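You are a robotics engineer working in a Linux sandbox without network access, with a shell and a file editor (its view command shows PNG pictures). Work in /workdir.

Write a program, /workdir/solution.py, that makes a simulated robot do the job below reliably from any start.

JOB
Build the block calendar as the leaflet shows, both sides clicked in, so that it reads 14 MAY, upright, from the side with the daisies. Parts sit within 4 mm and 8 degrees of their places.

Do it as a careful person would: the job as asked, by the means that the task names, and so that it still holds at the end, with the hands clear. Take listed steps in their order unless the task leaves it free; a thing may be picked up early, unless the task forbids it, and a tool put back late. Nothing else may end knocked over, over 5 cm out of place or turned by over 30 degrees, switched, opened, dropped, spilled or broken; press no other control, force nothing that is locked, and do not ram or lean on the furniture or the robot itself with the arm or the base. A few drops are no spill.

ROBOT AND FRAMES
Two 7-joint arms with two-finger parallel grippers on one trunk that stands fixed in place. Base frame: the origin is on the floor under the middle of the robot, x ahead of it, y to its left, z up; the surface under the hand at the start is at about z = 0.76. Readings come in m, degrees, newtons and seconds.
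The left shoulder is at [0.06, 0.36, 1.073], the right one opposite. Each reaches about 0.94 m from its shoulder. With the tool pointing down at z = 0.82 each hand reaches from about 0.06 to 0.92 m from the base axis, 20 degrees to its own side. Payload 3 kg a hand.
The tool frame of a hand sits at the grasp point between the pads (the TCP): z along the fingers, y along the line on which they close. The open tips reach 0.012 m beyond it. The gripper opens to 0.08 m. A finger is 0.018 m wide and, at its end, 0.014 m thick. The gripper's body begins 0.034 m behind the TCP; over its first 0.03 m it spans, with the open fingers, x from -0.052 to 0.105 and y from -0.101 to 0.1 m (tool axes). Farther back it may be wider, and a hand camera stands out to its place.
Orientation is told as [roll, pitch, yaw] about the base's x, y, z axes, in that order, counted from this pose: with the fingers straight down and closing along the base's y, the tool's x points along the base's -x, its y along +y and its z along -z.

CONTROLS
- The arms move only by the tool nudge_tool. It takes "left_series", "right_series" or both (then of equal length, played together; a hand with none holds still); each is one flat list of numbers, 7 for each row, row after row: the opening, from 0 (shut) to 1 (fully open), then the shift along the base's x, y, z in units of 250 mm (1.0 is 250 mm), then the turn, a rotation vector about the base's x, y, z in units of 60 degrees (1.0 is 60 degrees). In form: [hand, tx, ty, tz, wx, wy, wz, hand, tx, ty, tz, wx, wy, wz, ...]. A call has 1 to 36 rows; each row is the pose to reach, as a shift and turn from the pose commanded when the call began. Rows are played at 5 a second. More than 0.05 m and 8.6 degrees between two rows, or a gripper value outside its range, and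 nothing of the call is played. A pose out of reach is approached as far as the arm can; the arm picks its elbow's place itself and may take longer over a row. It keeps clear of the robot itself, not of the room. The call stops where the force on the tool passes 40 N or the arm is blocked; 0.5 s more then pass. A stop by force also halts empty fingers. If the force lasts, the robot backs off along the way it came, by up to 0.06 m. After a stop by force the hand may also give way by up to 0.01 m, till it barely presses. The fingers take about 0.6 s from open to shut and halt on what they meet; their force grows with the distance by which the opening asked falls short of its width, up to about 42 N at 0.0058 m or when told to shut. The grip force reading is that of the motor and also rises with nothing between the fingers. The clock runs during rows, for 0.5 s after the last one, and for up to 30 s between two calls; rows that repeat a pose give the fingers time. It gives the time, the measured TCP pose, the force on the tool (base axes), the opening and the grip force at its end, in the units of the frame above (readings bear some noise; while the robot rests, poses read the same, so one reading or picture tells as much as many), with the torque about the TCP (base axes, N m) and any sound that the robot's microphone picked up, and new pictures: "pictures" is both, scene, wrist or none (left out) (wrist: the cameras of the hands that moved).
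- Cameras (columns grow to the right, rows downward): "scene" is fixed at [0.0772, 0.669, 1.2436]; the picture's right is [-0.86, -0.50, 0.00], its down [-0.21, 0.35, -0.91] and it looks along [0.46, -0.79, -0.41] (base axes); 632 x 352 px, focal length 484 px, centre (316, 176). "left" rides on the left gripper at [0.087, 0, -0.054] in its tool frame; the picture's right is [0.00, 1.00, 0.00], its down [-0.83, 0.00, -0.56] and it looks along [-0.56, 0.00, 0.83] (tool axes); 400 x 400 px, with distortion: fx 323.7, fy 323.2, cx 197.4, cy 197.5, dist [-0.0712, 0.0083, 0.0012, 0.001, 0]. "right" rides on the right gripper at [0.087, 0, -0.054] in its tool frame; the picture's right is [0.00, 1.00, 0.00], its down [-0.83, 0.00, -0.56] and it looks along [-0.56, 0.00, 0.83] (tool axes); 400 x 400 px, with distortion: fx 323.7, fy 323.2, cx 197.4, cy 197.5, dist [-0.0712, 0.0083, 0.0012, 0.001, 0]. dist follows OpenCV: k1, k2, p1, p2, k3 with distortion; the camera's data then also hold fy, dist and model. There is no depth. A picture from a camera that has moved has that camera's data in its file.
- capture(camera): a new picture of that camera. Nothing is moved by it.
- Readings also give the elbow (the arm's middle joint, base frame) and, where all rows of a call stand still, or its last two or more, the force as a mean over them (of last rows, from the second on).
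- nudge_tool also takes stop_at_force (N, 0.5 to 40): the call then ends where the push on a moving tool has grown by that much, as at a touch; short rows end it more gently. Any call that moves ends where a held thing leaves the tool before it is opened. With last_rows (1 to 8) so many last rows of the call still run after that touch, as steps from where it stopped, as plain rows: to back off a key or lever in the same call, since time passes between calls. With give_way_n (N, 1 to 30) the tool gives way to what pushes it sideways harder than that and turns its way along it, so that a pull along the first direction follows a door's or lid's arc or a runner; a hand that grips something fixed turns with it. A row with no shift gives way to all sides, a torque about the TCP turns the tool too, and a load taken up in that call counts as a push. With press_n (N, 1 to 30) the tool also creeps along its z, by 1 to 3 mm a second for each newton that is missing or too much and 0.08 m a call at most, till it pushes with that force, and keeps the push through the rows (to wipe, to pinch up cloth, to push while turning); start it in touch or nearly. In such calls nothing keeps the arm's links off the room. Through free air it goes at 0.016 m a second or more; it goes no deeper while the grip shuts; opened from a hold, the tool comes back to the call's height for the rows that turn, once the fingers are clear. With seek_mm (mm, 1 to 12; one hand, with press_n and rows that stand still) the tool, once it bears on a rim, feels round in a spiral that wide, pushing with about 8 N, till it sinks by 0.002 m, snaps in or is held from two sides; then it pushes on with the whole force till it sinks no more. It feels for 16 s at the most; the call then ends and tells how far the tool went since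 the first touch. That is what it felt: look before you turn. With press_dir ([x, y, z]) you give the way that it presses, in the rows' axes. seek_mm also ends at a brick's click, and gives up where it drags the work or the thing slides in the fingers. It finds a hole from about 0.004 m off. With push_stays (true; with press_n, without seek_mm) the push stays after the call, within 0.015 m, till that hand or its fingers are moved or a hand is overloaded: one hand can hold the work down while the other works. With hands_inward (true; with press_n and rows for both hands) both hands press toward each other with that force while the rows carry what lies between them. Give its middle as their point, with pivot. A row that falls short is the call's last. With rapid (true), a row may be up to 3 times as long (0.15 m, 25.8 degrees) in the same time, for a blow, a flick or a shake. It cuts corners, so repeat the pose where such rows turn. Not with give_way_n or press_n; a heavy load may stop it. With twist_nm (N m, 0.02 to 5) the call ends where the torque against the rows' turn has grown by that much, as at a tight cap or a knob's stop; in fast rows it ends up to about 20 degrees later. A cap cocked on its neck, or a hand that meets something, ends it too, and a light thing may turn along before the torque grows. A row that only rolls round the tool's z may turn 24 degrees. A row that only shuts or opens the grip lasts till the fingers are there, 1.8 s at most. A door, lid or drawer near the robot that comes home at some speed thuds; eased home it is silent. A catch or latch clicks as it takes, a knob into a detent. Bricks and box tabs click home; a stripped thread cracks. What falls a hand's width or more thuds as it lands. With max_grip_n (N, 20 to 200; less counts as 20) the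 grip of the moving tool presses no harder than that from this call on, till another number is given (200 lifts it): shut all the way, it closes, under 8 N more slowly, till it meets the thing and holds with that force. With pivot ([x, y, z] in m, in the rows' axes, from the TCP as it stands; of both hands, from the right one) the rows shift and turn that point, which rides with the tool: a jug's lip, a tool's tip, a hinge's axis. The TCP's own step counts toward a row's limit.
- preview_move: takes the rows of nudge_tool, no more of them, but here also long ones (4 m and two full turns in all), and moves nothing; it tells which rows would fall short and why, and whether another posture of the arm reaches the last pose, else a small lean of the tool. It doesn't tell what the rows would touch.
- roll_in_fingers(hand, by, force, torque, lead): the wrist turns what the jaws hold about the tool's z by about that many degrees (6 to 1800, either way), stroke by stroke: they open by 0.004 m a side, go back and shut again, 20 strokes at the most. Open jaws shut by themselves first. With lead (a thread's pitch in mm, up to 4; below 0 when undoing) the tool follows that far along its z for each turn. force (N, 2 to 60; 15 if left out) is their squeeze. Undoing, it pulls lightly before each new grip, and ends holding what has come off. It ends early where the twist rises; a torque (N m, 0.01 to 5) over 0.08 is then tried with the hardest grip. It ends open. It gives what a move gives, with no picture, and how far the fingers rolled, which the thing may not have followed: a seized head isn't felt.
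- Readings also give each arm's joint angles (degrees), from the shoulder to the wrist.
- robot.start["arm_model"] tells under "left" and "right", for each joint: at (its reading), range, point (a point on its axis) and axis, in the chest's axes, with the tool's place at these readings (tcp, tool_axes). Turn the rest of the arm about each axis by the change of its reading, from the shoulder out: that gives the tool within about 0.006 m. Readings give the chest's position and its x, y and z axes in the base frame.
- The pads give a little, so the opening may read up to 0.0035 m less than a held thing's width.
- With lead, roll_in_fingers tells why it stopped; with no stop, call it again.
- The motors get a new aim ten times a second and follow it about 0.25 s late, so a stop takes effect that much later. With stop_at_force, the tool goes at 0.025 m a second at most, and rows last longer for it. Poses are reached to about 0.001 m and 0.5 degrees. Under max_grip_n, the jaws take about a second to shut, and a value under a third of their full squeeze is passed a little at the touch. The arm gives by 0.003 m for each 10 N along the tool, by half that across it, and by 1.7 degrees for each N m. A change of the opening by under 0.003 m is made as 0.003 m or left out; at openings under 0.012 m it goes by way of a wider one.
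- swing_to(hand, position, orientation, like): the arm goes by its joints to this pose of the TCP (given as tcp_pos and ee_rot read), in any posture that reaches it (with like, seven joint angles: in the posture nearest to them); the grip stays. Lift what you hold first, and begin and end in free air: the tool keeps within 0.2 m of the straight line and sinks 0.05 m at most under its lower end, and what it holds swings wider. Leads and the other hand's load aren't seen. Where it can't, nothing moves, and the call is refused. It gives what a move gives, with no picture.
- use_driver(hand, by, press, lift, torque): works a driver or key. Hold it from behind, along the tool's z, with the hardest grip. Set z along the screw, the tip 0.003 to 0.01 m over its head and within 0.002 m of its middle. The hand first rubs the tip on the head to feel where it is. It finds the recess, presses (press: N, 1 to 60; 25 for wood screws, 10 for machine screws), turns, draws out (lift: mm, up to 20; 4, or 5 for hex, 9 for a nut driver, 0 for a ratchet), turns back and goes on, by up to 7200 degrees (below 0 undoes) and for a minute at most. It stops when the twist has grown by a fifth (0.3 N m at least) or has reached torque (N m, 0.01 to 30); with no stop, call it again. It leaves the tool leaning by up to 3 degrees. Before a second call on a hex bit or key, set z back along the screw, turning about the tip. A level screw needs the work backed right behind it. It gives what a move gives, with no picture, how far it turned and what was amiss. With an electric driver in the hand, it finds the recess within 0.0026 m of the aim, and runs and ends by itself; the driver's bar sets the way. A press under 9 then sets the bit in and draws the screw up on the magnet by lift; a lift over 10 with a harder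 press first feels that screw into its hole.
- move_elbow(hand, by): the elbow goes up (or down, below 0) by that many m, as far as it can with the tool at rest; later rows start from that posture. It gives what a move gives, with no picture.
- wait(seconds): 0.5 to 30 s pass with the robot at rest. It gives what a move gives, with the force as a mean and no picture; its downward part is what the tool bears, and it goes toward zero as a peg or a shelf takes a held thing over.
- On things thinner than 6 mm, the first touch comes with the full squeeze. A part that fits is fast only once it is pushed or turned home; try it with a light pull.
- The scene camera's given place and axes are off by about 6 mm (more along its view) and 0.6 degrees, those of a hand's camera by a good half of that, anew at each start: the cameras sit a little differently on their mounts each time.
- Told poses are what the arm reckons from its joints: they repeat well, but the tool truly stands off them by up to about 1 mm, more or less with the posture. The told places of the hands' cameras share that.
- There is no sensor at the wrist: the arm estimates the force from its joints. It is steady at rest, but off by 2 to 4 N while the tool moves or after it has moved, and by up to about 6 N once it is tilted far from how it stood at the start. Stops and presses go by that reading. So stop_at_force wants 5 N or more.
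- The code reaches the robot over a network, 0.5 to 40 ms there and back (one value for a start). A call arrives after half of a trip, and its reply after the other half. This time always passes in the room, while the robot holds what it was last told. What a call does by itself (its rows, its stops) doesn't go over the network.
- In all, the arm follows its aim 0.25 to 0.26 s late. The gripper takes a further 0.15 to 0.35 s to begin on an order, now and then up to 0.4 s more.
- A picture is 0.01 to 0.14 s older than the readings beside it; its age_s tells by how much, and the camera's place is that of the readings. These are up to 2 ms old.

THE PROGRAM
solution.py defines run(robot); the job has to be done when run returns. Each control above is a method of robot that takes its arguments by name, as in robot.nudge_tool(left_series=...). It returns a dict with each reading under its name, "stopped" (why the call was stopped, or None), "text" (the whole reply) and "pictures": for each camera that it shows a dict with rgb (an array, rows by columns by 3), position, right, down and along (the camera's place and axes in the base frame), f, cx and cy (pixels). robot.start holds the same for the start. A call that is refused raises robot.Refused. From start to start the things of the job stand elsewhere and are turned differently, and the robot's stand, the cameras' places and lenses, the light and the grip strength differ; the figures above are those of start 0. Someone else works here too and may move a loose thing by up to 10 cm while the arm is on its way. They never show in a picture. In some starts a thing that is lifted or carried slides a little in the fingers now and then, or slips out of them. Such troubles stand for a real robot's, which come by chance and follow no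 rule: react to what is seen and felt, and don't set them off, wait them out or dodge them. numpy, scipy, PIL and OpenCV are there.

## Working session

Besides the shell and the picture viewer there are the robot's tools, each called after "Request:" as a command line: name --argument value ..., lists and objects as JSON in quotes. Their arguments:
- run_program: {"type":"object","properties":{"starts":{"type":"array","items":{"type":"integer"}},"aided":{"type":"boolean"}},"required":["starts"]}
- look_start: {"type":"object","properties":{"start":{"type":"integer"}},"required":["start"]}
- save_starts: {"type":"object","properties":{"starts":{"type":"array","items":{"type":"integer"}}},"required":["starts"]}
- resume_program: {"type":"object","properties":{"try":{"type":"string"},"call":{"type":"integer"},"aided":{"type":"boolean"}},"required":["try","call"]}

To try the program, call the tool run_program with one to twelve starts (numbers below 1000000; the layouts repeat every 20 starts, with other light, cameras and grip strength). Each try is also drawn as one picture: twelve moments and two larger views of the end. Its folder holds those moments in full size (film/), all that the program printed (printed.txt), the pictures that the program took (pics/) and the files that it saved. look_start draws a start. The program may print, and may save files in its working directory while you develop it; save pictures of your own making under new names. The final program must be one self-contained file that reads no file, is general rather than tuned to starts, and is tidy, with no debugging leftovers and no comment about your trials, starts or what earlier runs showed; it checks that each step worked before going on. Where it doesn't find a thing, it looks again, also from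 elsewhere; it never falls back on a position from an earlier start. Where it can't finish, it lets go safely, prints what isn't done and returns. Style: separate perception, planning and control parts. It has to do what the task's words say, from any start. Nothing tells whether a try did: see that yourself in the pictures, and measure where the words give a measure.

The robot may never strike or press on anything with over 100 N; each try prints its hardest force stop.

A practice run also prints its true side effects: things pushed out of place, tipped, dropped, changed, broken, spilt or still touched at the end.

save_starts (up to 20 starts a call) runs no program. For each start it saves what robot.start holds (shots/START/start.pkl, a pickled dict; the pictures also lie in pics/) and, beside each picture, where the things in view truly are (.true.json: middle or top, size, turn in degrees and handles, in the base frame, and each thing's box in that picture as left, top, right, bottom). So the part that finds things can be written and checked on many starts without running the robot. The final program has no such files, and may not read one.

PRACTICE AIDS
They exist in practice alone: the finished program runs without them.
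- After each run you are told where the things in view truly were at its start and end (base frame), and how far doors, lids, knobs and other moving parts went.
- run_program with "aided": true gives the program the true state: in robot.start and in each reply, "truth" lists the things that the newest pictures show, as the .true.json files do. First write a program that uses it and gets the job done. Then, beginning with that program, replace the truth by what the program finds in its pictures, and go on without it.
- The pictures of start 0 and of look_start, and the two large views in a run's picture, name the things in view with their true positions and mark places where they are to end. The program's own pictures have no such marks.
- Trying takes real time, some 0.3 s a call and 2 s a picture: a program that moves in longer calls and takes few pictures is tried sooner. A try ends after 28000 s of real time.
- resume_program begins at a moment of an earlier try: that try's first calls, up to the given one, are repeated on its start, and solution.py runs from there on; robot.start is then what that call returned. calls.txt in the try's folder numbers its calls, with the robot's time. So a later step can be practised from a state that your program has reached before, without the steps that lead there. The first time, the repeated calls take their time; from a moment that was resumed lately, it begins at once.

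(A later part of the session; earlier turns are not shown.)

```bash
cd /workdir; wc -l src/*.py; cat src/00_head.py src/10_geom.py src/15_parts.py
```

```text
    22 src/00_head.py
   232 src/10_geom.py
   214 src/15_parts.py
   311 src/20_percept.py
    50 src/22_mount.py
    70 src/23_marks.py
   120 src/24_find.py
   119 src/30_plan_arm.py
    67 src/32_plan_route.py
   319 src/34_plan_grasp.py
   135 src/40_control.py
   231 src/50_cell.py
   309 src/60_job.py
  2199 total
"""Builds the block calendar so that it reads 14 MAY from the side with the daisies.

Geometry    poses, the parts' shapes and their places in the calendar
Perception  finds the parts by colour and fits their edges in the hand cameras' pictures
Planning    chooses hands, grasps, viewpoints and paths that are in reach and clear
Control     moves the arms, grips and presses
Job         the leaflet's steps in order, each one checked before the next

Lengths are in metres and angles in degrees. A pose is a 4 x 4 matrix in the base frame.
"""
import collections
import copy
import functools
import itertools

import cv2
import numpy as np
from scipy.spatial import KDTree
from scipy.spatial.transform import Rotation

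MM = 0.001
EX, EY, EZ = np.eye(3)


# ======================================================================================
# Geometry
# ======================================================================================

def pose(position=(0, 0, 0), rotation=None):
    result = np.eye(4)
    result[:3, 3] = position
    if rotation is not None:
        result[:3, :3] = rotation
    return result


def turn(axis, degrees):
    """The rotation matrix for an angle about a unit axis."""
    return cv2.Rodrigues(np.asarray(axis, float) * np.radians(degrees))[0]


def inverse(frame):
    back = frame[:3, :3].T
    return pose(-back @ frame[:3, 3], back)


def apply(frame, points):
    return np.asarray(points) @ frame[:3, :3].T + frame[:3, 3]


def shifted(frame, shift):
    return pose(frame[:3, 3] + shift, frame[:3, :3])


def about_face(frame):
    """The frame, given half a turn about the vertical."""
    return pose(frame[:3, 3], turn(EZ, 180) @ frame[:3, :3])


def twisted(frame, twist):
    """The frame shifted by twist[:3] and turned about its origin by twist[3:] (radians)."""
    return pose(frame[:3, 3] + twist[:3], cv2.Rodrigues(np.array(twist[3:]))[0] @ frame[:3, :3])


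def twist_between(start, end):
    spin = Rotation.from_matrix(end[:3, :3] @ start[:3, :3].T).as_rotvec()
    return np.concatenate([end[:3, 3] - start[:3, 3], spin])


def distance_and_angle(start, end):
    twist = twist_between(start, end)
    return np.linalg.norm(twist[:3]), np.degrees(np.linalg.norm(twist[3:]))


def least_turned(options, frame):
    return min(options, key=lambda option: distance_and_angle(option, frame)[1])


def heading(vector):
    return np.degrees(np.arctan2(vector[1], vector[0]))


def levelled(rotation):
    """The rotation, tilted by the least that sets one of its axes upright."""
    axis = np.argmax(np.abs(rotation[2]))
    up = rotation[:, axis] * np.sign(rotation[2, axis])
    return Rotation.align_vectors([EZ], [up])[0].as_matrix() @ rotation


def tilt(frame):
    """By how many degrees none of the frame's axes is upright."""
    return np.degrees(np.arccos(min(np.abs(frame[2, :3]).max(), 1.0)))


def unit(vector):
    return vector / np.linalg.norm(vector)


def prism_edges(outline, axis, low, high):
    """The edges of an outline that is drawn out from low to high along an axis."""
    ends = [np.insert(np.array(outline, float), axis, level, axis=1) for level in (low, high)]
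    rims = [(end[i - 1], end[i]) for end in ends for i in range(len(outline))]
    return rims + list(zip(*ends))


def block_edges(block):
    x0, x1, y0, y1, z0, z1 = block
    return prism_edges([(x0, y0), (x1, y0), (x1, y1), (x0, y1)], 2, z0, z1)


def right_angle_turns():
    """The 24 rotations that bring a cube onto itself."""
    return np.round(Rotation.create_group("O").as_matrix())


class Boxes:
    """A set of oriented boxes."""

    FAR = 0.03

    def __init__(self, centres, axes, halves):
        self.centres, self.axes, self.halves = centres, axes, halves

    @classmethod
    def between(cls, spans):
        """Boxes along the axes from their spans (x0, x1, y0, y1, z0, z1) in millimetres."""
        spans = np.array(spans, float).reshape(-1, 3, 2) * MM
        axes = np.tile(np.eye(3), (len(spans), 1, 1))
        return cls(spans.mean(2), axes, np.abs(spans[..., 1] - spans[..., 0]) / 2)

    @classmethod
    def union(cls, sets):
        sets = [cls.between([])] + list(sets)
        return cls(*(np.concatenate([getattr(boxes, field) for boxes in sets])
                     for field in ("centres", "axes", "halves")))

    def moved(self, frame):
        return Boxes(apply(frame, self.centres), frame[:3, :3] @ self.axes, self.halves)

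    def grown(self, margin):
        return Boxes(self.centres, self.axes, self.halves + margin)

    def _local(self, points):
        """Each point in the axes of each box."""
        along = (points @ self.axes.transpose(1, 0, 2).reshape(3, -1)).reshape(len(points), -1, 3)
        return along - np.einsum("ki,kij->kj", self.centres, self.axes)

    def distances(self, points):
        """The distance of each point from each box."""
        return np.linalg.norm(np.maximum(np.abs(self._local(points)) - self.halves, 0), axis=2)

    def hide(self, points, eye):
        """Tells for each point whether a box lies between it and the eye."""
        if not len(points) or not len(self.centres):
            return np.zeros(len(points), bool)
        start = self._local(points)
        way = self._local(eye[None]) - start
        way[np.abs(way) < 1e-9] = 1e-9
        halves = self.halves - 0.05 * MM
        first, second = (-halves - start) / way, (halves - start) / way
        enter, leave = np.minimum(first, second).max(2), np.maximum(first, second).min(2)
        return ((enter < leave) & (leave > 0) & (enter < 1)).any(1)

    def clearance(self, frames, others):
        """The gap to the other boxes (FAR at most, below 0 in overlap) at each of the frames."""
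        frames = np.asarray(frames).reshape(-1, 4, 4)
        gaps = np.full(len(frames), self.FAR)
        if not len(frames) or not len(self.centres) or not len(others.centres):
            return gaps
        centres = self.centres @ frames[:, :3, :3].transpose(0, 2, 1) + frames[:, None, :3, 3]
        apart = others.distances(centres.reshape(-1, 3)).reshape(*centres.shape[:2], -1)
        radii = np.linalg.norm(self.halves, axis=1)[:, None]
        at, own, other = np.nonzero(apart - radii < self.FAR / 2)
        back = (frames[at, :3, :3] @ self.axes[own]).transpose(0, 2, 1)
        relative = back @ others.axes[other]
        offset = back @ (others.centres[other] - centres[at, own])[..., None]
        theirs = relative.transpose(0, 2, 1)
        crossed = np.cross(np.eye(3)[None, :, None], theirs[:, None]).reshape(-1, 9, 3)
        lines = np.concatenate([np.broadcast_to(np.eye(3), theirs.shape), theirs, crossed], 1)
        lengths = np.linalg.norm(lines, axis=2)
        split = (np.abs(lines @ offset) - np.abs(lines) @ self.halves[own][..., None]
                 - np.abs(lines @ relative) @ others.halves[other][..., None])[..., 0]
        split = np.where(lengths > 0.02, split / np.maximum(lengths, 0.02), -1.0)
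        np.minimum.at(gaps, at, split.max(1))
        return gaps


class Shape:
    """A rigid shape, given in millimetres.

    blocks: boxes that make up its outside; the first one is where it is gripped
    edges: what a camera can see of it (the blocks' edges if left out)
    solids: boxes that make it up with its slots left open
    rounding: the radius of a plain block's edges
    """

    def __init__(self, blocks, edges=None, solids=None, rounding=0.0):
        if edges is None:
            edges = [edge for block in blocks for edge in block_edges(block)]
        self.blocks = Boxes.between(blocks)
        self.solids = Boxes.between(solids or blocks)
        self.edges, self.rounding = np.array(edges, float) * MM, rounding * MM
        self.half = self.blocks.halves[0]
        self.corners = self._lattice((-1, 1), self.blocks.halves)
        self.skin = self._lattice((-1, -0.5, 0, 0.5, 1), np.minimum(self.blocks.halves - 2 * MM,
                                                                    0.89 * self.blocks.halves))
        self.radius = np.linalg.norm(self.corners, axis=1).max()
        self.symmetries = [pose(rotation=rotation) for rotation in right_angle_turns()
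                           if self._maps_onto_itself(rotation)]

    def _lattice(self, steps, halves):
        signs = np.array([sign for sign in itertools.product(steps, repeat=3)
                          if np.abs(sign).max() == 1])
        return (self.blocks.centres[:, None] + signs * halves[:, None]).reshape(-1, 3)

    def _maps_onto_itself(self, rotation):
        gaps = np.linalg.norm((self.corners @ rotation.T)[:, None] - self.corners, axis=2)
        return gaps.min(1).max() < 0.1 * MM

    def edge_insets(self, eye):
        """For each edge, from where it would be if it were sharp to where the eye sees it."""
        middles, ways = self.edges.mean(1), self.edges[:, 1] - self.edges[:, 0]
        outward = np.sign(middles) * (ways == 0)
        rim = np.cross(ways, eye - middles)
        rim *= (np.sign((rim * outward).sum(1)) / np.linalg.norm(rim, axis=1))[:, None]
        outline = (rim * outward >= 0).all(1)[:, None]
        return self.rounding * (np.where(outline, rim, outward / np.sqrt(2)) - outward)

    def halo(self, eye):
        """Points all round the shape, just outside its outline as the eye sees it."""
        angles = np.linspace(0, 2 * np.pi, 37)
        ways = np.column_stack([np.cos(angles), np.sin(angles)]) @ np.linalg.svd([eye])[2][1:]
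        ring = self.corners[np.argmax(ways @ self.corners.T, axis=1)] + 4 * MM * ways
        along = np.append(0, np.linalg.norm(np.diff(ring, axis=0), axis=1).cumsum())
        return np.column_stack([np.interp(np.linspace(0, along[-1], 40), along, column)
                                for column in ring.T])

    def depth(self, rotation):
        """How far the shape reaches below its origin when it is turned so."""
        return -(self.corners @ rotation[2]).min()

    @property
    def stance(self):
        """A rotation in which the shape lies flat."""
        return turn(EY, 90) if self.half[0] < self.half[2] else np.eye(3)

    @property
    def period(self):
        """After how many degrees about the vertical the lying shape looks the same."""
        ups = [self.stance @ same[:3, :3] @ self.stance[2] for same in self.symmetries]
        return 360 // sum(up[2] > 0.5 for up in ups)

    def resting(self, rotation, x, y, floor):
        return pose((x, y, floor + self.depth(rotation)), rotation)


def slotted_shape(blocks, slots, edges):
    """A shape whose first block has two slots, given as spans, side by side along x."""
    x0, x1, y0, y1, z0, z1 = blocks[0]
    left, right = slots
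    solids = [(x0, x1, y0, left[2], z0, z1), (x0, x1, left[3], y1, z0, z1),
              (x0, left[0], y0, y1, z0, z1), (left[1], right[0], y0, y1, z0, z1),
              (right[1], x1, y0, y1, z0, z1)] + blocks[1:]
    return Shape(blocks, edges, solids)


def roof_shape():
    slab = (-58, 58, -25, 25, -5, 5)
    slots = [(x - 4.6, x + 4.6, -12.6, 12.6, -5, 5) for x in (-SIDE_X, SIDE_X)]
    edges = [edge for block in [slab] + slots for edge in block_edges(block)]
    return slotted_shape([slab], slots, edges)


def plinth_shape():
    """The plinth with the rail at its back. Its lowest edges lie in shade."""
    rail = (-37.5, 37.5, 27.5, 33.8, 0, 12)
    slots = [(x - 4.4, x + 4.4, -4.35, 20.35, -10.5, 0) for x in (-SIDE_X, SIDE_X)]
    edges = block_edges((-58, 58, -38, 38, -15, 0)) + block_edges(rail)[4:]
    edges += [edge for slot in slots for edge in block_edges(slot)[4:8]]
    return slotted_shape([(-58, 58, -38, 38, -16, 0), rail], slots, edges)


def side_shape():
    """A side with its short tab below and its long, bevelled tab above."""
    half = [(12, -37.5), (12, -27.5), (21, -27.5), (21, 27.5), (12, 27.5), (12, 39.3), (10.8, 40.5)]
    outline = half + [(-y, z) for y, z in reversed(half)]
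    return Shape([(-4.1, 4.1, -21, 21, -27.5, 27.5), (-4.1, 4.1, -12, 12, -37.5, 40.5)],
                 prism_edges(outline, 0, -4.1, 4.1))


class Part:
    """A thing with a shape and a colour.

    place: where it belongs, in millimetres from the middle of the plinth's top
    marks: what is printed on its faces as (glyph, outward normal, the glyph's up)
    Seen from the daisies, a part in its place has x to the right, y to the back and z up.
    """

    def __init__(self, name, shape, colour, place=(0, 0, 0), marks=()):
        self.name, self.shape, self.colour, self.marks = name, shape, colour, marks
        self.place = pose(np.array(place) * MM)

    def variants(self, frame):
        """All poses that serve as well as this one."""
        return [frame] if self.marks else [frame @ same for same in self.shape.symmetries]

    def nearest_variant(self, frame, other):
        return least_turned(self.variants(frame), other)


def cube_marks(front, right, back, left, top):
    return [(front, -EY, EZ), (right, EX, EZ), (back, EY, EZ), (left, -EX, EZ), (top, EZ, EY)]


SIDE_X = 42.9
SIDE, SLAB, BASE = side_shape(), roof_shape(), plinth_shape()
BAR = Shape([(-38, 38, -6.25, 6.25, -6.25, 6.25)], rounding=0.4)
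CUBE = Shape([(-19, 19, -19, 19, -19, 19)], rounding=0.9)

PLINTH = Part("plinth", BASE, "wood")
LEFT_SIDE = Part("left side", SIDE, "cream", (-SIDE_X, 8, 27.5))
RIGHT_SIDE = Part("right side", SIDE, "cream", (SIDE_X, 8, 27.5))
GREEN_BAR = Part("green bar", BAR, "green", (0, 20.9, 6.25))
ORANGE_BAR = Part("orange bar", BAR, "orange", (0, 8.3, 6.25))
YELLOW_BAR = Part("yellow bar", BAR, "yellow", (0, -4.3, 6.25),
                  [("MAY", -EY, EZ), ("JUNE", EZ, EY), ("JULY", EY, EZ)])
PINK_CUBE = Part("pink cube", CUBE, "pink", (-19.4, 8, 31.5), cube_marks(*"16720"))
BLUE_CUBE = Part("blue cube", CUBE, "blue", (19.4, 8, 31.5), cube_marks(*"40123"))
ROOF = Part("roof", SLAB, "wood", (0, 8, 60))
# A bar fits between the sides with under a millimetre to spare. So it is laid askew, with one
# end just behind their front edges and up against one side; a push swings the other end in.
ENTRANCE, HALF_WAY_ACROSS = -13 * MM, 38.8 * MM
BAR_DOORSTEPS = [pose(np.array([0, -24, 6.25]) * MM, turn(EZ, angle)) for angle in (-15, 15)]
LEVELS = np.array([0, 12.5, 55]) * MM
STEPS = [RIGHT_SIDE, LEFT_SIDE, GREEN_BAR, ORANGE_BAR, YELLOW_BAR, PINK_CUBE, BLUE_CUBE, ROOF]

# The work board has its origin in the middle of its top, x to the right and y to the back.
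# The rack that holds the sides is a part of it, and the leaflet leans behind its back edge.
TABLE_HEIGHT = 0.76
BOARD_SIZE = np.array([620, 260, 6]) * MM
BOARD = Shape([(-310, 310, -130, 130, -6, 0)])
RACK = Shape([(-38, 38, -25, 25, -14, 0)])
RACK_ON_BOARD = pose(np.array([-200, 70, 14]) * MM)
RACK_SEATS = [pose(np.array([x, 0, 27.5]) * MM) for x in (23, -23)]
LEAFLET = Boxes.between([(-211, 211, 0, 60, 0, 298)]).moved(
    pose(np.array([0, 134, -6]) * MM, turn(EX, -26.8)))
GIFT_BOX = Part("gift box", Shape([(-65.5, 65.5, -65.5, 65.5, -97, -26),
                                   (-69.5, 69.5, -69.5, 69.5, -26, 0)]), "purple")

# The hand in the tool's frame: palm, the block opposite the camera, camera, strut and wrist.
TOOL_DOWN = np.diag([-1.0, 1.0, -1.0])
FINGER_REACH = 12 * MM
FINGER_THICKNESS = 14 * MM
WIDEST_GAP = 80 * MM
HAND_BODY = Boxes.between([
    (-20, 20, -101, 101, -44, -34), (-22.5, 22.5, -102, 102, -55, -44),
    (-24.5, 24.5, -103, 103, -65, -55), (-27, 27, -103, 103, -76, -65),
    (-32, 32, -104, 104, -110, -76), (-52, -29, -16, 16, -80, -44.5),
    (78, 106, -15, 15, -64, -46), (76, 113, -15, 15, -85, -57), (30, 78, -6, 6, -102, -74),
    (-48, 48, -88, 88, -140, -106), (-55, 55, -55, 55, -290, -140)])


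def finger_boxes(gap):
    """Both fingers at an opening; the tips' corners are rounded."""
    inner = gap / 2 / MM
    finger = [(6, 0, 14, 8, 12), (9, 0, 14, -7, 10), (10.5, 4, 20, -18, -7),
              (11, 10, 26, -34, -18)]
    return Boxes.between([(-half, half, side * (inner + y0), side * (inner + y1), z0, z1)
                          for side in (-1, 1) for half, y0, y1, z0, z1 in finger])


def hand_boxes(gap):
    return Boxes.union([HAND_BODY, finger_boxes(gap)])


class Scene:
    """What is known about the things on the table."""

    def __init__(self, board):
        self.board = board
        self.poses = {}
        self.built = []
        self.read = set()
        self.refuted = collections.defaultdict(list)

    @property
    def floor(self):
        return self.board[2, 3]

    @property
    def rack(self):
        return self.board @ RACK_ON_BOARD

    def on_board(self, points):
        return (np.abs(apply(inverse(self.board), points)[..., :2]) < BOARD_SIZE[:2] / 2).all(-1)

    def within_reach(self, points, size):
        """Tells whether a thing of that size can lie there: on the board or the table by it."""
        x, y = apply(inverse(self.board), points)[..., :2].T
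        return (np.abs(x) < 0.36 + size) & (y > -0.135) & (y < 0.135 + min(size, 0.05))

    def settled(self, part, frame):
        """The nearest pose in which the part rests level on what may be under it."""
        rotation = levelled(frame[:3, :3])
        heights = [self.floor - BOARD_SIZE[2] * (not self.on_board(frame[:3, 3]))]
        if PLINTH in self.poses and part is not PLINTH and self.over_plinth(frame[:3, 3]):
            heights = list(self.poses[PLINTH][2, 3] + LEVELS)
        centres = [height + part.shape.depth(rotation) for height in heights]
        if part.shape is SIDE and abs(rotation[2, 2]) > 0.5:
            centres = [(self.rack @ RACK_SEATS[0])[2, 3], self.place(part)[2, 3]]
            centres = [centres[bool(self.over_plinth(frame[:3, 3]))]]
        return pose((*frame[:2, 3], min(centres, key=lambda z: abs(z - frame[2, 3]))), rotation)

    def over_plinth(self, points):
        return (np.abs(apply(inverse(self.poses[PLINTH]), points)[..., :2]) < BASE.half[:2]).all(-1)

    def misplacement(self, part):
        """How far the part is off its place: a twist in the calendar's axes."""
        local = inverse(self.poses[PLINTH]) @ self.poses[part]
        return twist_between(part.nearest_variant(part.place, local), local)

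    def place(self, part):
        return self.poses[PLINTH] @ part.place

    def set_downs(self, part):
        """The poses in which the part may be let go; a bar is pushed in from there."""
        return [variant for spot in (BAR_DOORSTEPS if part.shape is BAR else [part.place])
                for variant in part.variants(self.poses[PLINTH] @ spot)]

    def forget(self, part):
        self.poses.pop(part, None)
        self.read.discard(part)

    def move_board(self, frame):
        """Notes the board's pose; the sides in its rack go along."""
        for part in (LEFT_SIDE, RIGHT_SIDE):
            self.poses[part] = frame @ inverse(self.board) @ self.poses[part]
        self.board = frame

    def move_plinth(self, frame):
        """Notes the plinth's pose; what is built on it goes along."""
        for part in self.built:
            self.poses[part] = frame @ inverse(self.poses[PLINTH]) @ self.poses[part]
        self.poses[PLINTH] = frame

    def things(self, without=(), field="blocks"):
        """The rack and the loose things."""
        return Boxes.union([RACK.blocks.moved(self.rack)]
                           + [getattr(part.shape, field).moved(frame)
                              for part, frame in self.poses.items() if part not in without])

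    def surroundings(self):
        """The table, the board, the leaflet and room for whatever stands behind the board."""
        zones = [(-900, 900, -145, 900, -60, -6), (-900, -211, 160, 900, -6, 130),
                 (211, 900, 300 if GIFT_BOX in self.poses else 155, 900, -6, 130)]
        fixed = Boxes.union([BOARD.blocks, LEAFLET, Boxes.between(zones)]).moved(self.board)
        if GIFT_BOX not in self.poses:
            return fixed
        bow = Boxes.between([(-50, 50, -50, 50, 0, 28)]).moved(self.poses[GIFT_BOX])
        return Boxes.union([fixed, bow])

    def obstacles(self, without=()):
        return Boxes.union([self.surroundings(), self.things(without)])

    def calendar_before(self, part):
        """The room that the calendar will take up when the part's turn comes."""
        return Boxes.union(other.shape.blocks.moved(self.place(other))
                           for other in STEPS[:STEPS.index(part)])
```

```bash
cd /workdir; cat src/20_percept.py src/22_mount.py
```

```text
# ======================================================================================
# Perception
# ======================================================================================

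# Colours as (log red/green, log blue/green), with their spread along and across the hue.
COLOURS = {
    "teal": (-0.42, -0.10, 0.11, 0.08), "cream": (0.05, -0.12, 0.10, 0.07),
    "wood": (0.24, -0.39, 0.11, 0.06), "green": (-0.39, -0.62, 0.18, 0.10),
    "orange": (0.46, -0.76, 0.15, 0.08), "yellow": (0.15, -1.05, 0.28, 0.09),
    "pink": (0.47, 0.04, 0.14, 0.08), "blue": (-0.46, 0.30, 0.14, 0.08),
    "purple": (0.42, 0.68, 0.22, 0.10),
}
# What a colour may pass for from afar, where it is thin or in glare, and how much that counts.
LOOKALIKES = [("orange", "wood", 0.5), ("pink", "cream", 0.3), ("wood", "cream", 0.3),
              ("yellow", "cream", 0.25)]


def camera_pose(shot):
    """The place that a picture's camera is told to have: x right, y down, z along its view."""
    axes = np.column_stack([shot["right"], shot["down"], shot["along"]])
    return pose(shot["position"], Rotation.from_matrix(axes).as_matrix())


class Picture:
    """A picture of a hand's camera, freed of distortion."""

    def __init__(self, shot, mount, tool, gap):
        lens = np.array([[shot["f"], 0, shot["cx"]], [0, shot.get("fy", shot["f"]), shot["cy"]],
                         [0, 0, 1.0]])
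        height, width = shot["rgb"].shape[:2]
        maps = cv2.initUndistortRectifyMap(lens, np.array(shot.get("dist", np.zeros(5))), None,
                                           lens, (width, height), cv2.CV_32FC1)
        self.rgb = cv2.remap(shot["rgb"].astype(np.float32), *maps, cv2.INTER_CUBIC,
                             borderMode=cv2.BORDER_REPLICATE).clip(0, 255)
        self.told = camera_pose(shot)
        self.lens, self.size, self.tool, self.mount = lens, np.array([width, height]), tool, mount
        self.fingers = finger_boxes(gap).moved(tool)
        self.is_overview = (TABLE_HEIGHT - self.told[2, 3]) / self.told[2, 2] > 0.27
        self._likeness = None

    @property
    def camera(self):
        return self.told @ self.mount.correction

    def homogeneous(self, points):
        camera = self.camera
        return (np.asarray(points) - camera[:3, 3]) @ camera[:3, :3] @ self.lens.T

    def project(self, points):
        scaled = self.homogeneous(points)
        return scaled[..., :2] / np.maximum(scaled[..., 2:], 1e-3)

    def on_plane(self, pixels, height):
        """Where the pixels' rays meet the level plane at that height."""
        camera = self.camera
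        rays = np.insert(pixels, 2, 1.0, axis=1) @ np.linalg.inv(self.lens).T @ camera[:3, :3].T
        return camera[:3, 3] + rays * ((height - camera[2, 3]) / np.minimum(rays[:, 2:], -1e-3))

    def shows(self, points, blockers=None, border=3):
        """Tells for each point whether it is in the picture and not hidden."""
        pixels = self.project(points)
        seen = ((pixels > border) & (pixels < self.size - 1 - border)).all(1)
        hiders = [self.fingers.grown(self.mount.slack)] + ([blockers] if blockers else [])
        seen[seen] = ~Boxes.union(hiders).hide(points[seen], self.camera[:3, 3])
        return seen

    def likeness(self, colour):
        """For each pixel, how probable it is that it has that colour."""
        if self._likeness is None:
            self._likeness = classify_colours(self.rgb, LOOKALIKES if self.is_overview else [])
        return self._likeness[colour]


def sample(image, pixels, interpolation=cv2.INTER_LINEAR):
    """The image's values at an array of pixels that has at least two leading axes."""
    grid = pixels.reshape(len(pixels), -1, 2).astype(np.float32)
    values = cv2.remap(image, grid, None, interpolation, borderMode=cv2.BORDER_REPLICATE)
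    return values.reshape(pixels.shape[:-1] + image.shape[2:])


def classify_colours(rgb, lookalikes):
    """The colours' probabilities in a picture, whose cast is judged by the board's teal."""
    smooth = np.sqrt(cv2.GaussianBlur(rgb * rgb, (0, 0), 1.2))
    logs = np.log(smooth + 4)
    chroma = np.dstack([logs[..., 0] - logs[..., 1], logs[..., 2] - logs[..., 1]])
    cast = chroma - np.float32(COLOURS["teal"][:2])
    board = (np.abs(cast) < 0.2).all(2) & (smooth[..., 1] > 25) & (smooth[..., 1] < 245)
    if board.sum() > 3000:
        chroma -= 0.7 * np.median(cast[board], axis=0)
    noise = (2.5 / (smooth[..., 1] + 4)) ** 2
    glare = 0.1 * np.clip((smooth.max(2) - 235) / 20, 0, 1)
    scores = {}
    for name, (red, blue, along, across) in COLOURS.items():
        hue = unit(np.float32([red, blue]))
        offset = chroma - np.float32([red, blue])
        radial, lateral = offset @ hue, offset @ np.float32([-hue[1], hue[0]])
        misfit = (radial ** 2 / (along ** 2 + noise + glare * (radial < 0) * (red ** 2 + blue ** 2))
                  + lateral ** 2 / (across ** 2 + noise + 0.1 * glare))
        scores[name] = (1 + misfit / 8) ** -5
    total = sum(scores.values()) + 0.002
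    likeness = {name: (score / total).astype(np.float32) for name, score in scores.items()}
    for name, other, share in lookalikes:
        likeness[name] = likeness[name] + np.float32(share * scores[other] / total)
    return likeness


def spread(shift, spin, axes=np.eye(3)):
    """The uncertainty of a pose: millimetres along and degrees about the given axes."""
    scales = np.concatenate([np.broadcast_to(shift, 3) * MM, np.radians(np.broadcast_to(spin, 3))])
    return np.kron(np.eye(2), axes) * scales


class Traces:
    """The contrast across short pieces of a shape's edges, as the pictures show it.

    grain: by how many pixels a piece may be off; more than one where it is close to the lens
    """

    STEP = 0.5
    PIECE = 14
    SAMPLES = np.linspace(-0.9, 0.9, 9)

    def __init__(self, shape, frame, pictures, blockers, reach):
        self.offsets = np.arange(-reach, reach + self.STEP / 2, self.STEP)
        blockers = Boxes.union([shape.solids.moved(frame), blockers])
        found = [self._trace(shape, frame, picture, blockers) for picture in pictures]
        self.slopes, self.contrast, self.weights = (np.concatenate(field) for field in zip(*found))
        self.grain = np.maximum(0.33 * MM * np.linalg.norm(self.slopes[:, :3], axis=1), 1.0)

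    def _trace(self, shape, frame, picture, blockers):
        ends = apply(frame, shape.edges)
        lengths = np.linalg.norm(np.diff(picture.project(ends), axis=1)[:, 0], axis=1)
        lengths[(picture.homogeneous(ends)[..., 2] < 0.01).any(1)] = 0
        counts = np.where(lengths < 7, 0, np.clip(np.round(lengths / self.PIECE), 1, 30))
        edge = np.repeat(np.arange(len(ends)), counts.astype(int))
        rank = np.arange(len(edge)) - np.searchsorted(edge, edge)
        share = (1 - 4 / lengths[edge]) / counts[edge]
        along = (2 / lengths[edge])[:, None] + share[:, None] * (
            rank[:, None] + 0.5 + self.SAMPLES / 2)
        points = ends[edge, :1] + along[..., None] * np.diff(ends, axis=1)[edge]
        seen = picture.shows(points[:, ::4].reshape(-1, 3), blockers).reshape(-1, 3).all(1)
        insets = shape.edge_insets(apply(inverse(frame), picture.camera[:3, 3]))
        points = (points + (insets @ frame[:3, :3].T)[edge, None])[seen]
        if not len(points):
            return np.zeros((0, 6)), np.zeros((0, len(self.offsets))), np.zeros(0)

        pixels = picture.project(points)
        way = pixels[:, -1] - pixels[:, 0]
        length = np.linalg.norm(way, axis=1)
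        normal = way[:, ::-1] * (-1, 1) / length[:, None]
        steps = np.arange(-2, len(self.offsets) + 2) * self.STEP + self.offsets[0]
        grid = pixels[:, :, None] + normal[:, None, None] * steps[:, None]
        profile = sample(picture.rgb, grid).mean(1)
        change = np.linalg.norm(profile[:, 4:] - profile[:, :-4], axis=2)
        contrast = change / (3.0 + 0.02 * profile[:, 2:-2].mean(2))

        middle = points[:, len(self.SAMPLES) // 2]
        nudged = picture.project(middle[:, None] + np.eye(3) * 1e-5)
        slope = ((nudged - picture.project(middle)[:, None]) @ normal[..., None])[..., 0] / 1e-5
        slopes = np.hstack([slope, np.cross(middle - frame[:3, 3], slope)])
        return slopes, contrast, np.minimum(length / self.PIECE, 1.2)

    def best_twist(self, uncertainty):
        """Tries a grid of poses for the one that lays the most edge on contrast."""
        effect = self.slopes @ uncertainty
        directions = np.linalg.svd(effect * self.weights[:, None], full_matrices=False)[2][:3]
        grids = []
        for direction in directions:
            pixels = max(np.percentile(np.abs(effect @ direction), 85), 1e-3)
            count = int(min(2.5 * pixels, self.offsets[-1]) / 1.2)
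            grids.append(np.arange(-count, count + 1) * 1.2 / pixels)
        trials = np.stack(np.meshgrid(*grids), -1).reshape(-1, 3) @ directions
        merit = np.pad(self.contrast / (self.contrast + 4), ((0, 0), (1, 1)), constant_values=0.2)
        index = (trials @ effect.T - self.offsets[0]) / self.STEP + 1.5
        index = np.clip(index, 0, merit.shape[1] - 1).astype(int)
        score = merit[np.arange(len(merit)), index] @ self.weights / self.weights.sum()
        return uncertainty @ trials[np.argmax(score - 0.004 * (trials ** 2).sum(1))]

    def matches(self, twist, tolerance):
        """For each piece the place and the strength of the peak that fits this twist best."""
        before, peak, after = self.contrast[:, :-2], self.contrast[:, 1:-1], self.contrast[:, 2:]
        places = self.offsets[1:-1] + self.STEP / 2 * (before - after) / np.minimum(
            before - 2 * peak + after, -1e-6)
        strength = np.where((peak > before) & (peak >= after), np.clip((peak - 1) / 2, 0, 1), 0)
        misfit = (places - (self.slopes @ twist)[:, None]) / self.grain[:, None]
        nearness = np.exp(-0.5 * (misfit / tolerance) ** 2)
        best = np.arange(len(peak)), np.argmax(strength * np.sqrt(peak) * nearness, axis=1)
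        return places[best], strength[best]


class Sighting:
    """A fitted pose.

    support: the share of the visible edges that the pictures bear out
    length: how many pieces of edge are visible
    colour: the share of the visible faces that has the part's colour
    """

    def __init__(self, frame, support=0.0, length=0.0, information=np.zeros((6, 6))):
        self.pose, self.support, self.length, self.information = frame, support, length, information
        self.colour = self.in_view = 0.0

    @property
    def merit(self):
        return self.support * min(self.colour / 0.7, 1.0) * min(self.in_view / 0.5, 1.0)


def fit_edges(shape, guess, pictures, uncertainty, blockers, reach=14):
    """The pose near the guess at which the shape's edges lie on those in the pictures."""
    traces = Traces(shape, guess, pictures, blockers, reach)
    if len(traces.weights) < 6:
        return Sighting(guess)
    frame = twisted(guess, traces.best_twist(uncertainty))
    prior = np.linalg.inv(uncertainty @ uncertainty.T)
    for tolerance in (2.5, 1.5, 1.0):
        traces = Traces(shape, frame, pictures, blockers, 5)
        if len(traces.weights) < 6:
            return Sighting(guess)
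        twist, drift = np.zeros(6), twist_between(guess, frame)
        for _ in range(4):
            places, strength = traces.matches(twist, tolerance)
            misfit = (places - traces.slopes @ twist) / traces.grain
            weights = (traces.weights * strength / (1 + (2 * misfit / tolerance) ** 2) ** 1.5
                       / (0.6 * traces.grain) ** 2)
            information = traces.slopes.T @ (traces.slopes * weights[:, None])
            twist = np.linalg.solve(information + prior,
                                    traces.slopes.T @ (weights * places) - prior @ drift)
        frame = twisted(frame, twist)
    borne_out = np.minimum(2 * strength, 1) * (np.abs(misfit) < 1.0)
    length = traces.weights.sum()
    return Sighting(frame, borne_out @ traces.weights / length, length, information)


def colour_share(part, frame, pictures, blockers):
    """How much of what should be the part has its colour, and how much of it is in view."""
    points = apply(frame, part.shape.skin)
    values, in_view = [], 0.0
    for picture in pictures:
        seen = picture.shows(points, blockers)
        if seen.any():
            values.append(sample(picture.likeness(part.colour), picture.project(points[seen])[None]))
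            in_view = max(in_view, seen.mean())
    return (float(np.hstack(values).mean()) if values else 0.0), in_view


def colour_candidates(part, floor, picture, allowed, cover=None):
    """Poses of the part, lying at that height, in which its colour fills it and ends round it.

    cover: boxes in the part's frame that hide some of it
    """
    shape, likeness = part.shape, picture.likeness(part.colour)
    rotation, period = shape.stance, min(shape.period, 180)
    pixels = np.argwhere(likeness[::2, ::2] > 0.3)[:, ::-1] * 2.0
    middle = rotation @ shape.blocks.centres[0]
    centres = picture.on_plane(pixels, floor + shape.depth(rotation) + middle[2])
    pitch = max(2.5 * MM, np.sort(shape.half)[1] / 6)
    cells = np.unique(np.round(centres[allowed(centres), :2] / pitch), axis=0)
    if not len(cells):
        return []
    centres = np.insert(cells * pitch, 2, centres[0, 2], axis=1)
    headings = np.arange(0, period, 6.0)
    base = picture.homogeneous(centres).astype(np.float32)

    def share(offsets):
        scaled = base[:, None] + (offsets @ picture.camera[:3, :3] @ picture.lens.T).astype("f4")
        pixels = scaled[..., :2] / scaled[..., 2:]
        inside = ((pixels > 0) & (pixels < picture.size - 1)).all(2)
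        return np.where(inside, sample(likeness, pixels), 0.25).mean(1)

    scores = np.zeros((len(centres), len(headings)))
    for column, angle in enumerate(headings):
        turned, skin = turn(EZ, angle) @ rotation, shape.skin
        eye = (picture.camera[:3, 3] - centres.mean(0)) @ turned
        if cover is not None:
            skin = skin[~cover.hide(skin, eye)]
        covered = share((skin - shape.blocks.centres[0]) @ turned.T)
        spilt = share((shape.halo(eye) - shape.blocks.centres[0]) @ turned.T)
        scores[:, column] = np.where(covered > 0.4, 1 + covered - 0.7 * spilt, 0)
    found = []
    while len(found) < (6 if part is PLINTH else 4) and scores.max() > 0:
        row, column = np.unravel_index(scores.argmax(), scores.shape)
        turned = turn(EZ, headings[column]) @ rotation
        found.append(pose(centres[row] - turned @ shape.blocks.centres[0], turned))
        near = np.linalg.norm(centres - centres[row], axis=1) < shape.radius / 4
        alike = np.abs((headings - headings[column] + period / 2) % period - period / 2) < 15
        scores[np.ix_(near, alike)] = 0
    return found + [about_face(frame) for frame in found if shape.period > period]


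def find_board(pictures):
    """The board's pose from the teal in the pictures, or None if its outline isn't whole."""
    pitch, height = 3 * MM, TABLE_HEIGHT + BOARD_SIZE[2]
    x, y = np.meshgrid(np.arange(0.1, 1.2, pitch), np.arange(-0.8, 0.8, pitch), indexing="ij")
    points = np.stack([x, y, np.full_like(x, height)], -1)
    teal = np.zeros(x.shape, np.float32)
    for picture in pictures:
        seen = picture.shows(points.reshape(-1, 3)).reshape(x.shape)
        teal = np.maximum(teal, seen * sample(picture.likeness("teal"), picture.project(points)))
    mask = cv2.morphologyEx(np.uint8(teal > 0.5), cv2.MORPH_OPEN, np.ones((5, 5), np.uint8))
    count, labels, stats, _ = cv2.connectedComponentsWithStats(mask)
    if count < 2:
        return None
    patch = points[labels == 1 + stats[1:, cv2.CC_STAT_AREA].argmax()][:, :2]
    corners = cv2.boxPoints(cv2.minAreaRect(np.float32(patch / MM))) * MM
    short, long = sorted(np.diff(corners[:3], axis=0), key=np.linalg.norm)
    if np.abs(np.linalg.norm([long, short], axis=1) - BOARD_SIZE[:2]).max() > 0.025:
        return None
    right = unit(long) * -np.sign(long[1])
    return pose((*corners.mean(0), height), turn(EZ, heading(right)))


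class Mount:
    """How a hand's camera truly sits: a correction to the place that it is told to have."""

    def __init__(self):
        self.correction = np.eye(4)
        self.slack = 6 * MM

    def calibrate(self, pictures, scene, floor_doubt):
        """Makes pictures of the plinth from different sides agree. Returns its pose, or None."""
        plinth, blockers = scene.poses[PLINTH], scene.things(without=[PLINTH])
        doubts = spread((4, 4, 8), 0.6), spread((20, 20, floor_doubt / MM), (0.15, 0.15, 10))
        prior = np.diag(np.concatenate([np.diag(doubt) for doubt in doubts]) ** -2)
        level = BASE.resting(turn(EZ, heading(plinth[:, 0])), *plinth[:2, 3], scene.floor)
        for doubt, reach in ((spread(5, (1, 1, 2)), 24), (spread(1.5, 1), 8), (spread(1, 1), 6)):
            fits = [(picture, fit_edges(BASE, plinth, [picture], doubt, blockers, reach))
                    for picture in pictures]
            terms = [self._equations(picture, fit, plinth) for picture, fit in fits
                     if fit.support > 0.5]
            if len(terms) < 4:
                break
            slopes, misfits = (np.array(field) for field in zip(*terms))
            drift = np.concatenate([twist_between(np.eye(4), self.correction),
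                                    twist_between(level, plinth)])
            weights = np.ones(len(terms))
            for _ in range(5):
                change = np.linalg.solve(
                    np.einsum("n,nij,nik->jk", weights, slopes, slopes) + prior,
                    np.einsum("n,nij,ni->j", weights, slopes, misfits) - prior @ drift)
                left_over = np.linalg.norm(misfits - slopes @ change, axis=1)
                weights = 1 / (1 + (left_over / 4) ** 2)
            self.correction = self.correction @ twisted(np.eye(4), change[:6])
            plinth = twisted(plinth, change[6:])
        else:
            if (left_over < 5).sum() >= max(4, len(pictures) - 2):
                self.slack = 1.5 * MM
                return plinth
        self.correction = np.eye(4)
        return None

    @staticmethod
    def _equations(picture, fit, plinth):
        """How one sighting depends on the mount's and the plinth's errors, in its own sigmas."""
        axes, eye = picture.camera[:3, :3], picture.camera[:3, 3]
        lever = np.cross(axes.T, plinth[:3, 3] - eye).T
        effect = np.block([[axes, lever], [np.zeros((3, 3)), axes]])
        scatter = np.linalg.inv(fit.information + np.eye(6)) + spread(0.25, 0.1) ** 2
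        weight = np.linalg.inv(np.linalg.cholesky(scatter))
        return weight @ np.hstack([-effect, np.eye(6)]), weight @ twist_between(plinth, fit.pose)
```

```bash
cd /workdir; cat src/23_marks.py | cut -c1-160; cat src/24_find.py
```

```text
DIGITS = """
....+++.... .....++.... ....+++.... ....+++.... ......+++.. ....+++.... .+++++++++.
..+#####... ...+###.... ..+#####+.. ..######+.. .....####.. ...#####+.. .#########.
..###+###.. ..#####.... .+##+++##+. .+##++###.. ....+####.. ..##+.+##.. .++++++###.
.+##...##.. .+#++##.... .+##...##+. .##+...##+. ....#####.. .+##...+... .......##..
.##+...##+. ....+##.... .......##+. .......##+. ...+#++##.. .##+....... ......+#+..
.##+...##+. ....+##.... ......+##+. ......###.. ...#+.+##.. .##++##+... ......##...
.##+...###. ....+##.... .....+###.. ....####... ..##..+##.. .########.. .....##+...
.##+...###. ....+##.... ....+###... ....####+.. .+#+..+##.. .###...##+. ....+##....
.##+...##+. ....+##.... ...+##+.... .......##+. .##...###.. .##+...###. ....##+....
.##+...##+. ....+##.... ..+##+..... .......###. +#########+ .##+...+##. ....##.....
.+##...##.. ....+##.... .+##+...... .##+...###. +#########+ .+##...##+. ...+##.....
..##++###.. ..+.+##+... .####+++++. .####+###+. ......+##.. ..###+###.. ...###.....
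..+#####... .#########. .#########. ..######+.. ......+##.. ...#####+.. ...###.....
....+++.... .+++++++++. .++++++++.. ....+++.... .......++.. ........... ...++......
"""
MONTHS = """
.....................+.......... ...+++..++...++.++...+..++++++.. .....++........+.......+....+...
....+##...##+...##+..##..+#+.... ...+##+.#+...##.##+..#+.##++++.. .....###.##...+#.##....##..+#+..
....+##+..##+..+###..+#+.##..... ....+#+.#+...##.###..#+.#+...... .....+##.##...##.##....+#++##...
....+###.+##+..+#+#+..####+..... .....#+.#+...##.###+.#+.##...... ......##.##...##.##.....####....
....+###+###+..##+##...###...... .....#+.#+...##.#++#+#+.#####+.. ......##.##...##.##......##+....
....+#+###+#+.+##+##...##+...... .....#+.#+...#+.#+.###+.##...... ......##.##...##.##......##.....
....+#+###+##.###+##+..##....... .+#++#+.##..+#+.#+..##+.##...... ...+++##.##+.+##.##+.....##.....
....+#++##+##+##...##..##+...... .+####..+####+..#+..+#+.######.. ...####+.+#####+.####++..##.....
.....+..+..+++++...++..++....... ................................ ....+++....+++....+++++...+.....
"""


def glyphs(names, cell, drawing):
    """The drawn glyphs by name, each as its pixel's size and its picture, two pixels a cell."""
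    columns = zip(*(line.split() for line in drawing.strip().splitlines()))
    inks = [np.float32([[".+#".index(sign) for sign in row] for row in rows]) for rows in columns]
    return {name: (cell / 2, cv2.resize(-ink, None, fx=2, fy=2)) for name, ink in zip(names, inks)}


GLYPHS = {**glyphs("0123467", 2 * MM, DIGITS), **glyphs(["MAY", "JUNE", "JULY"], 1 * MM, MONTHS)}


def mark_evidence(shape, frame, mark, picture, blockers):
    """Above 0 where the picture shows the mark on that face, below 0 where it shows another."""
    name, normal, up = mark
    pitch, glyph = GLYPHS[name]
    middle = normal * abs(shape.half @ normal)
    to_eye = apply(inverse(frame), picture.camera[:3, 3]) - middle
    sharpness = pitch * picture.lens[0, 0] * (to_eye @ normal) / (to_eye @ to_eye)
    if sharpness < 0.15:
        return 0.0
    down, across = (np.arange(size + 4) - (size + 3) / 2 for size in glyph.shape)
    points = apply(frame, middle + pitch * (across[:, None] * np.cross(up, normal)
                                            - down[:, None, None] * up))
    if picture.shows(points[2:-2:4, 2:-2:4].reshape(-1, 3), blockers).mean() < 0.85:
        return 0.0
    patch = sample(picture.rgb, picture.project(points)).sum(2)
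    match = cv2.matchTemplate(patch, glyph, cv2.TM_CCOEFF_NORMED).max()
    return min(sharpness / 0.6, 1.0) * (max(match, 0.0) ** 2 - 0.4)


def read_marks(part, frame, pictures, blockers):
    """Turns a fitted pose so that the part's marks are where the pictures show them.

    Returns that pose and its lead over the next best way to turn it.
    """
    options = [frame @ same for same in part.shape.symmetries]
    scores = np.array([sum(mark_evidence(part.shape, option, mark, picture, blockers)
                           for mark in part.marks for picture in pictures) for option in options])
    second, best = np.argsort(scores)[-2:]
    return options[best], scores[best] - max(scores[second], 0.0)


SEEN = 0.5
READ = 0.2


def view_blockers(scene, without):
    return Boxes.union([scene.things(without, "solids"), LEAFLET.moved(scene.board)])


def refine(part, guess, pictures, scene, uncertainty, reach=14):
    """The part as the pictures show it near the guess."""
    blockers = view_blockers(scene, [part])
    sighting = fit_edges(part.shape, guess, pictures, uncertainty, blockers, reach)
    sighting.colour, sighting.in_view = colour_share(part, sighting.pose, pictures, blockers)
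    return sighting


def track(part, guess, pictures, scene):
    """The part near the guess: at rest and level where that fits, else however it stands."""
    level = refine(part, scene.settled(part, guess), pictures, scene,
                   spread((3, 3, 0.4), (0.3, 0.3, 4)))
    if level.support > (0.68 if tilt(guess) < 2 else 0.85):
        return level
    free = refine(part, guess, pictures, scene, spread(3, 6))
    distance, angle = distance_and_angle(level.pose, free.pose)
    doubt = 0.25 if distance < 3.5 * MM and angle < 5 else 0.12
    return level if level.merit > free.merit - doubt else free


def facing_right(plinth, pictures, scene):
    """The plinth's pose or the opposite one, whichever has the rail where the pictures show it."""
    return max((plinth, about_face(plinth)), key=lambda guess: sum(
        refine(PLINTH, guess, [picture], scene, spread(5, (1, 1, 2)), 24).support
        for picture in pictures))


def built_up(scene):
    """What is built on the plinth, as boxes in its frame."""
    return Boxes.union(part.shape.solids.moved(part.place) for part in scene.built)


def track_calendar(guess, pictures, scene, doubt=(3, 2)):
    """The plinth near the guess, fitted together with the sides that are clicked in."""
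    sides = [part for part in scene.built if part.shape is SIDE]
    whole = copy.copy(BASE)
    whole.edges = np.concatenate([apply(part.place, part.shape.edges) for part in [PLINTH] + sides])
    whole.solids = Boxes.union([BASE.solids, built_up(scene)])
    blockers, (shift, spin) = view_blockers(scene, [PLINTH] + scene.built), doubt
    sighting = fit_edges(whole, scene.settled(PLINTH, guess), pictures,
                         spread((shift, shift, 0.5), (0.2, 0.2, spin)), blockers, 6 * shift)
    blockers = Boxes.union([blockers, built_up(scene).moved(sighting.pose)])
    sighting.colour = colour_share(PLINTH, sighting.pose, pictures, blockers)[0]
    sighting.in_view = sighting.length / 60
    return sighting


def search_calendar(picture, scene):
    """The best sighting of the calendar, wherever it stands in the picture."""
    guesses = colour_candidates(PLINTH, scene.floor, picture, scene.on_board, built_up(scene))
    return max((track_calendar(guess, [picture], scene, (5, 4))
                for guess in guesses + [scene.poses[PLINTH]]),
               key=lambda sighting: sighting.merit)


def track_load(part, guess, picture, scene):
    """The held part. Between the pads it is apt to slide down or to turn, and hardly else.

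    One picture leaves open how far off it is, so it's taken to have slid no more than it must.
    """
    across = picture.tool[:3, 1]
    lever = guess[:3, 3] - apply(picture.tool, 5 * MM * EZ)
    sink, swing = np.append(-EZ * MM, (0, 0, 0)), np.radians([*np.cross(across, lever), *across])
    lopsided = min(0.1 + abs(np.cross(lever, EZ) @ across) / (20 * MM), 1.0)
    play = spread((0.6 if part.shape is BAR else 0.15, 0.5, 0.15), (0.4, 0.1, 0.4),
                  picture.tool[:3, :3])
    near = refine(part, guess, [picture], scene,
                  np.column_stack([play, sink, lopsided * swing]), 18)
    if near.support > 0.85:
        return near
    loose = np.column_stack([2 * play, 3 * sink, 5 * lopsided * swing])
    tries = [refine(part, twisted(guess, depth * sink + angle * swing), [picture], scene, loose, 28)
             for angle in (0, 12, -12) for depth in (0, 5, 10)]

    def credit(sighting):
        turned = distance_and_angle(guess, sighting.pose)[1] > 4 * lopsided + 1
        return sighting.support + 0.08 * (sighting is near) - 0.08 * turned

    return max(tries + [near], key=credit)


def search(part, pictures, scene, around=None):
    """The best sighting of the part lying on the board, on the plinth or close by.

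    around: where it was last seen, if it can only have been moved from there by someone's hand
    """
    shape, others = part.shape, scene.things([part])
    slack = max(picture.mount.slack for picture in pictures) / MM
    blockers = view_blockers(scene, [part])
    floors = [(scene.floor, scene.on_board if part is PLINTH else
               lambda points: scene.within_reach(points, shape.radius))]
    if part is not PLINTH and PLINTH in scene.poses and around is None:
        floors += [(scene.poses[PLINTH][2, 3] + level, scene.over_plinth) for level in LEVELS[:2]]
    sightings = []
    for picture, (floor, region) in itertools.product(pictures, floors):
        def allowed(points):
            inside = region(points)
            if around is not None:
                inside &= np.linalg.norm(points - around[:3, 3], axis=1) < 0.13
            for spot in scene.refuted[part]:
                inside &= np.linalg.norm(points - spot, axis=1) > 0.02
            inside[inside] = ~blockers.hide(points[inside], picture.camera[:3, 3])
            return inside

        for guess in colour_candidates(part, floor, picture, allowed):
            guess = scene.settled(part, guess)
            if shape.blocks.clearance(guess, others)[0] > -(3 + slack) * MM:
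                sightings.append(refine(part, guess, pictures, scene,
                                        spread((2 + slack, 2 + slack, slack), (2, 2, 6))))
    return max(sightings, key=lambda sighting: sighting.merit, default=Sighting(np.eye(4)))
```

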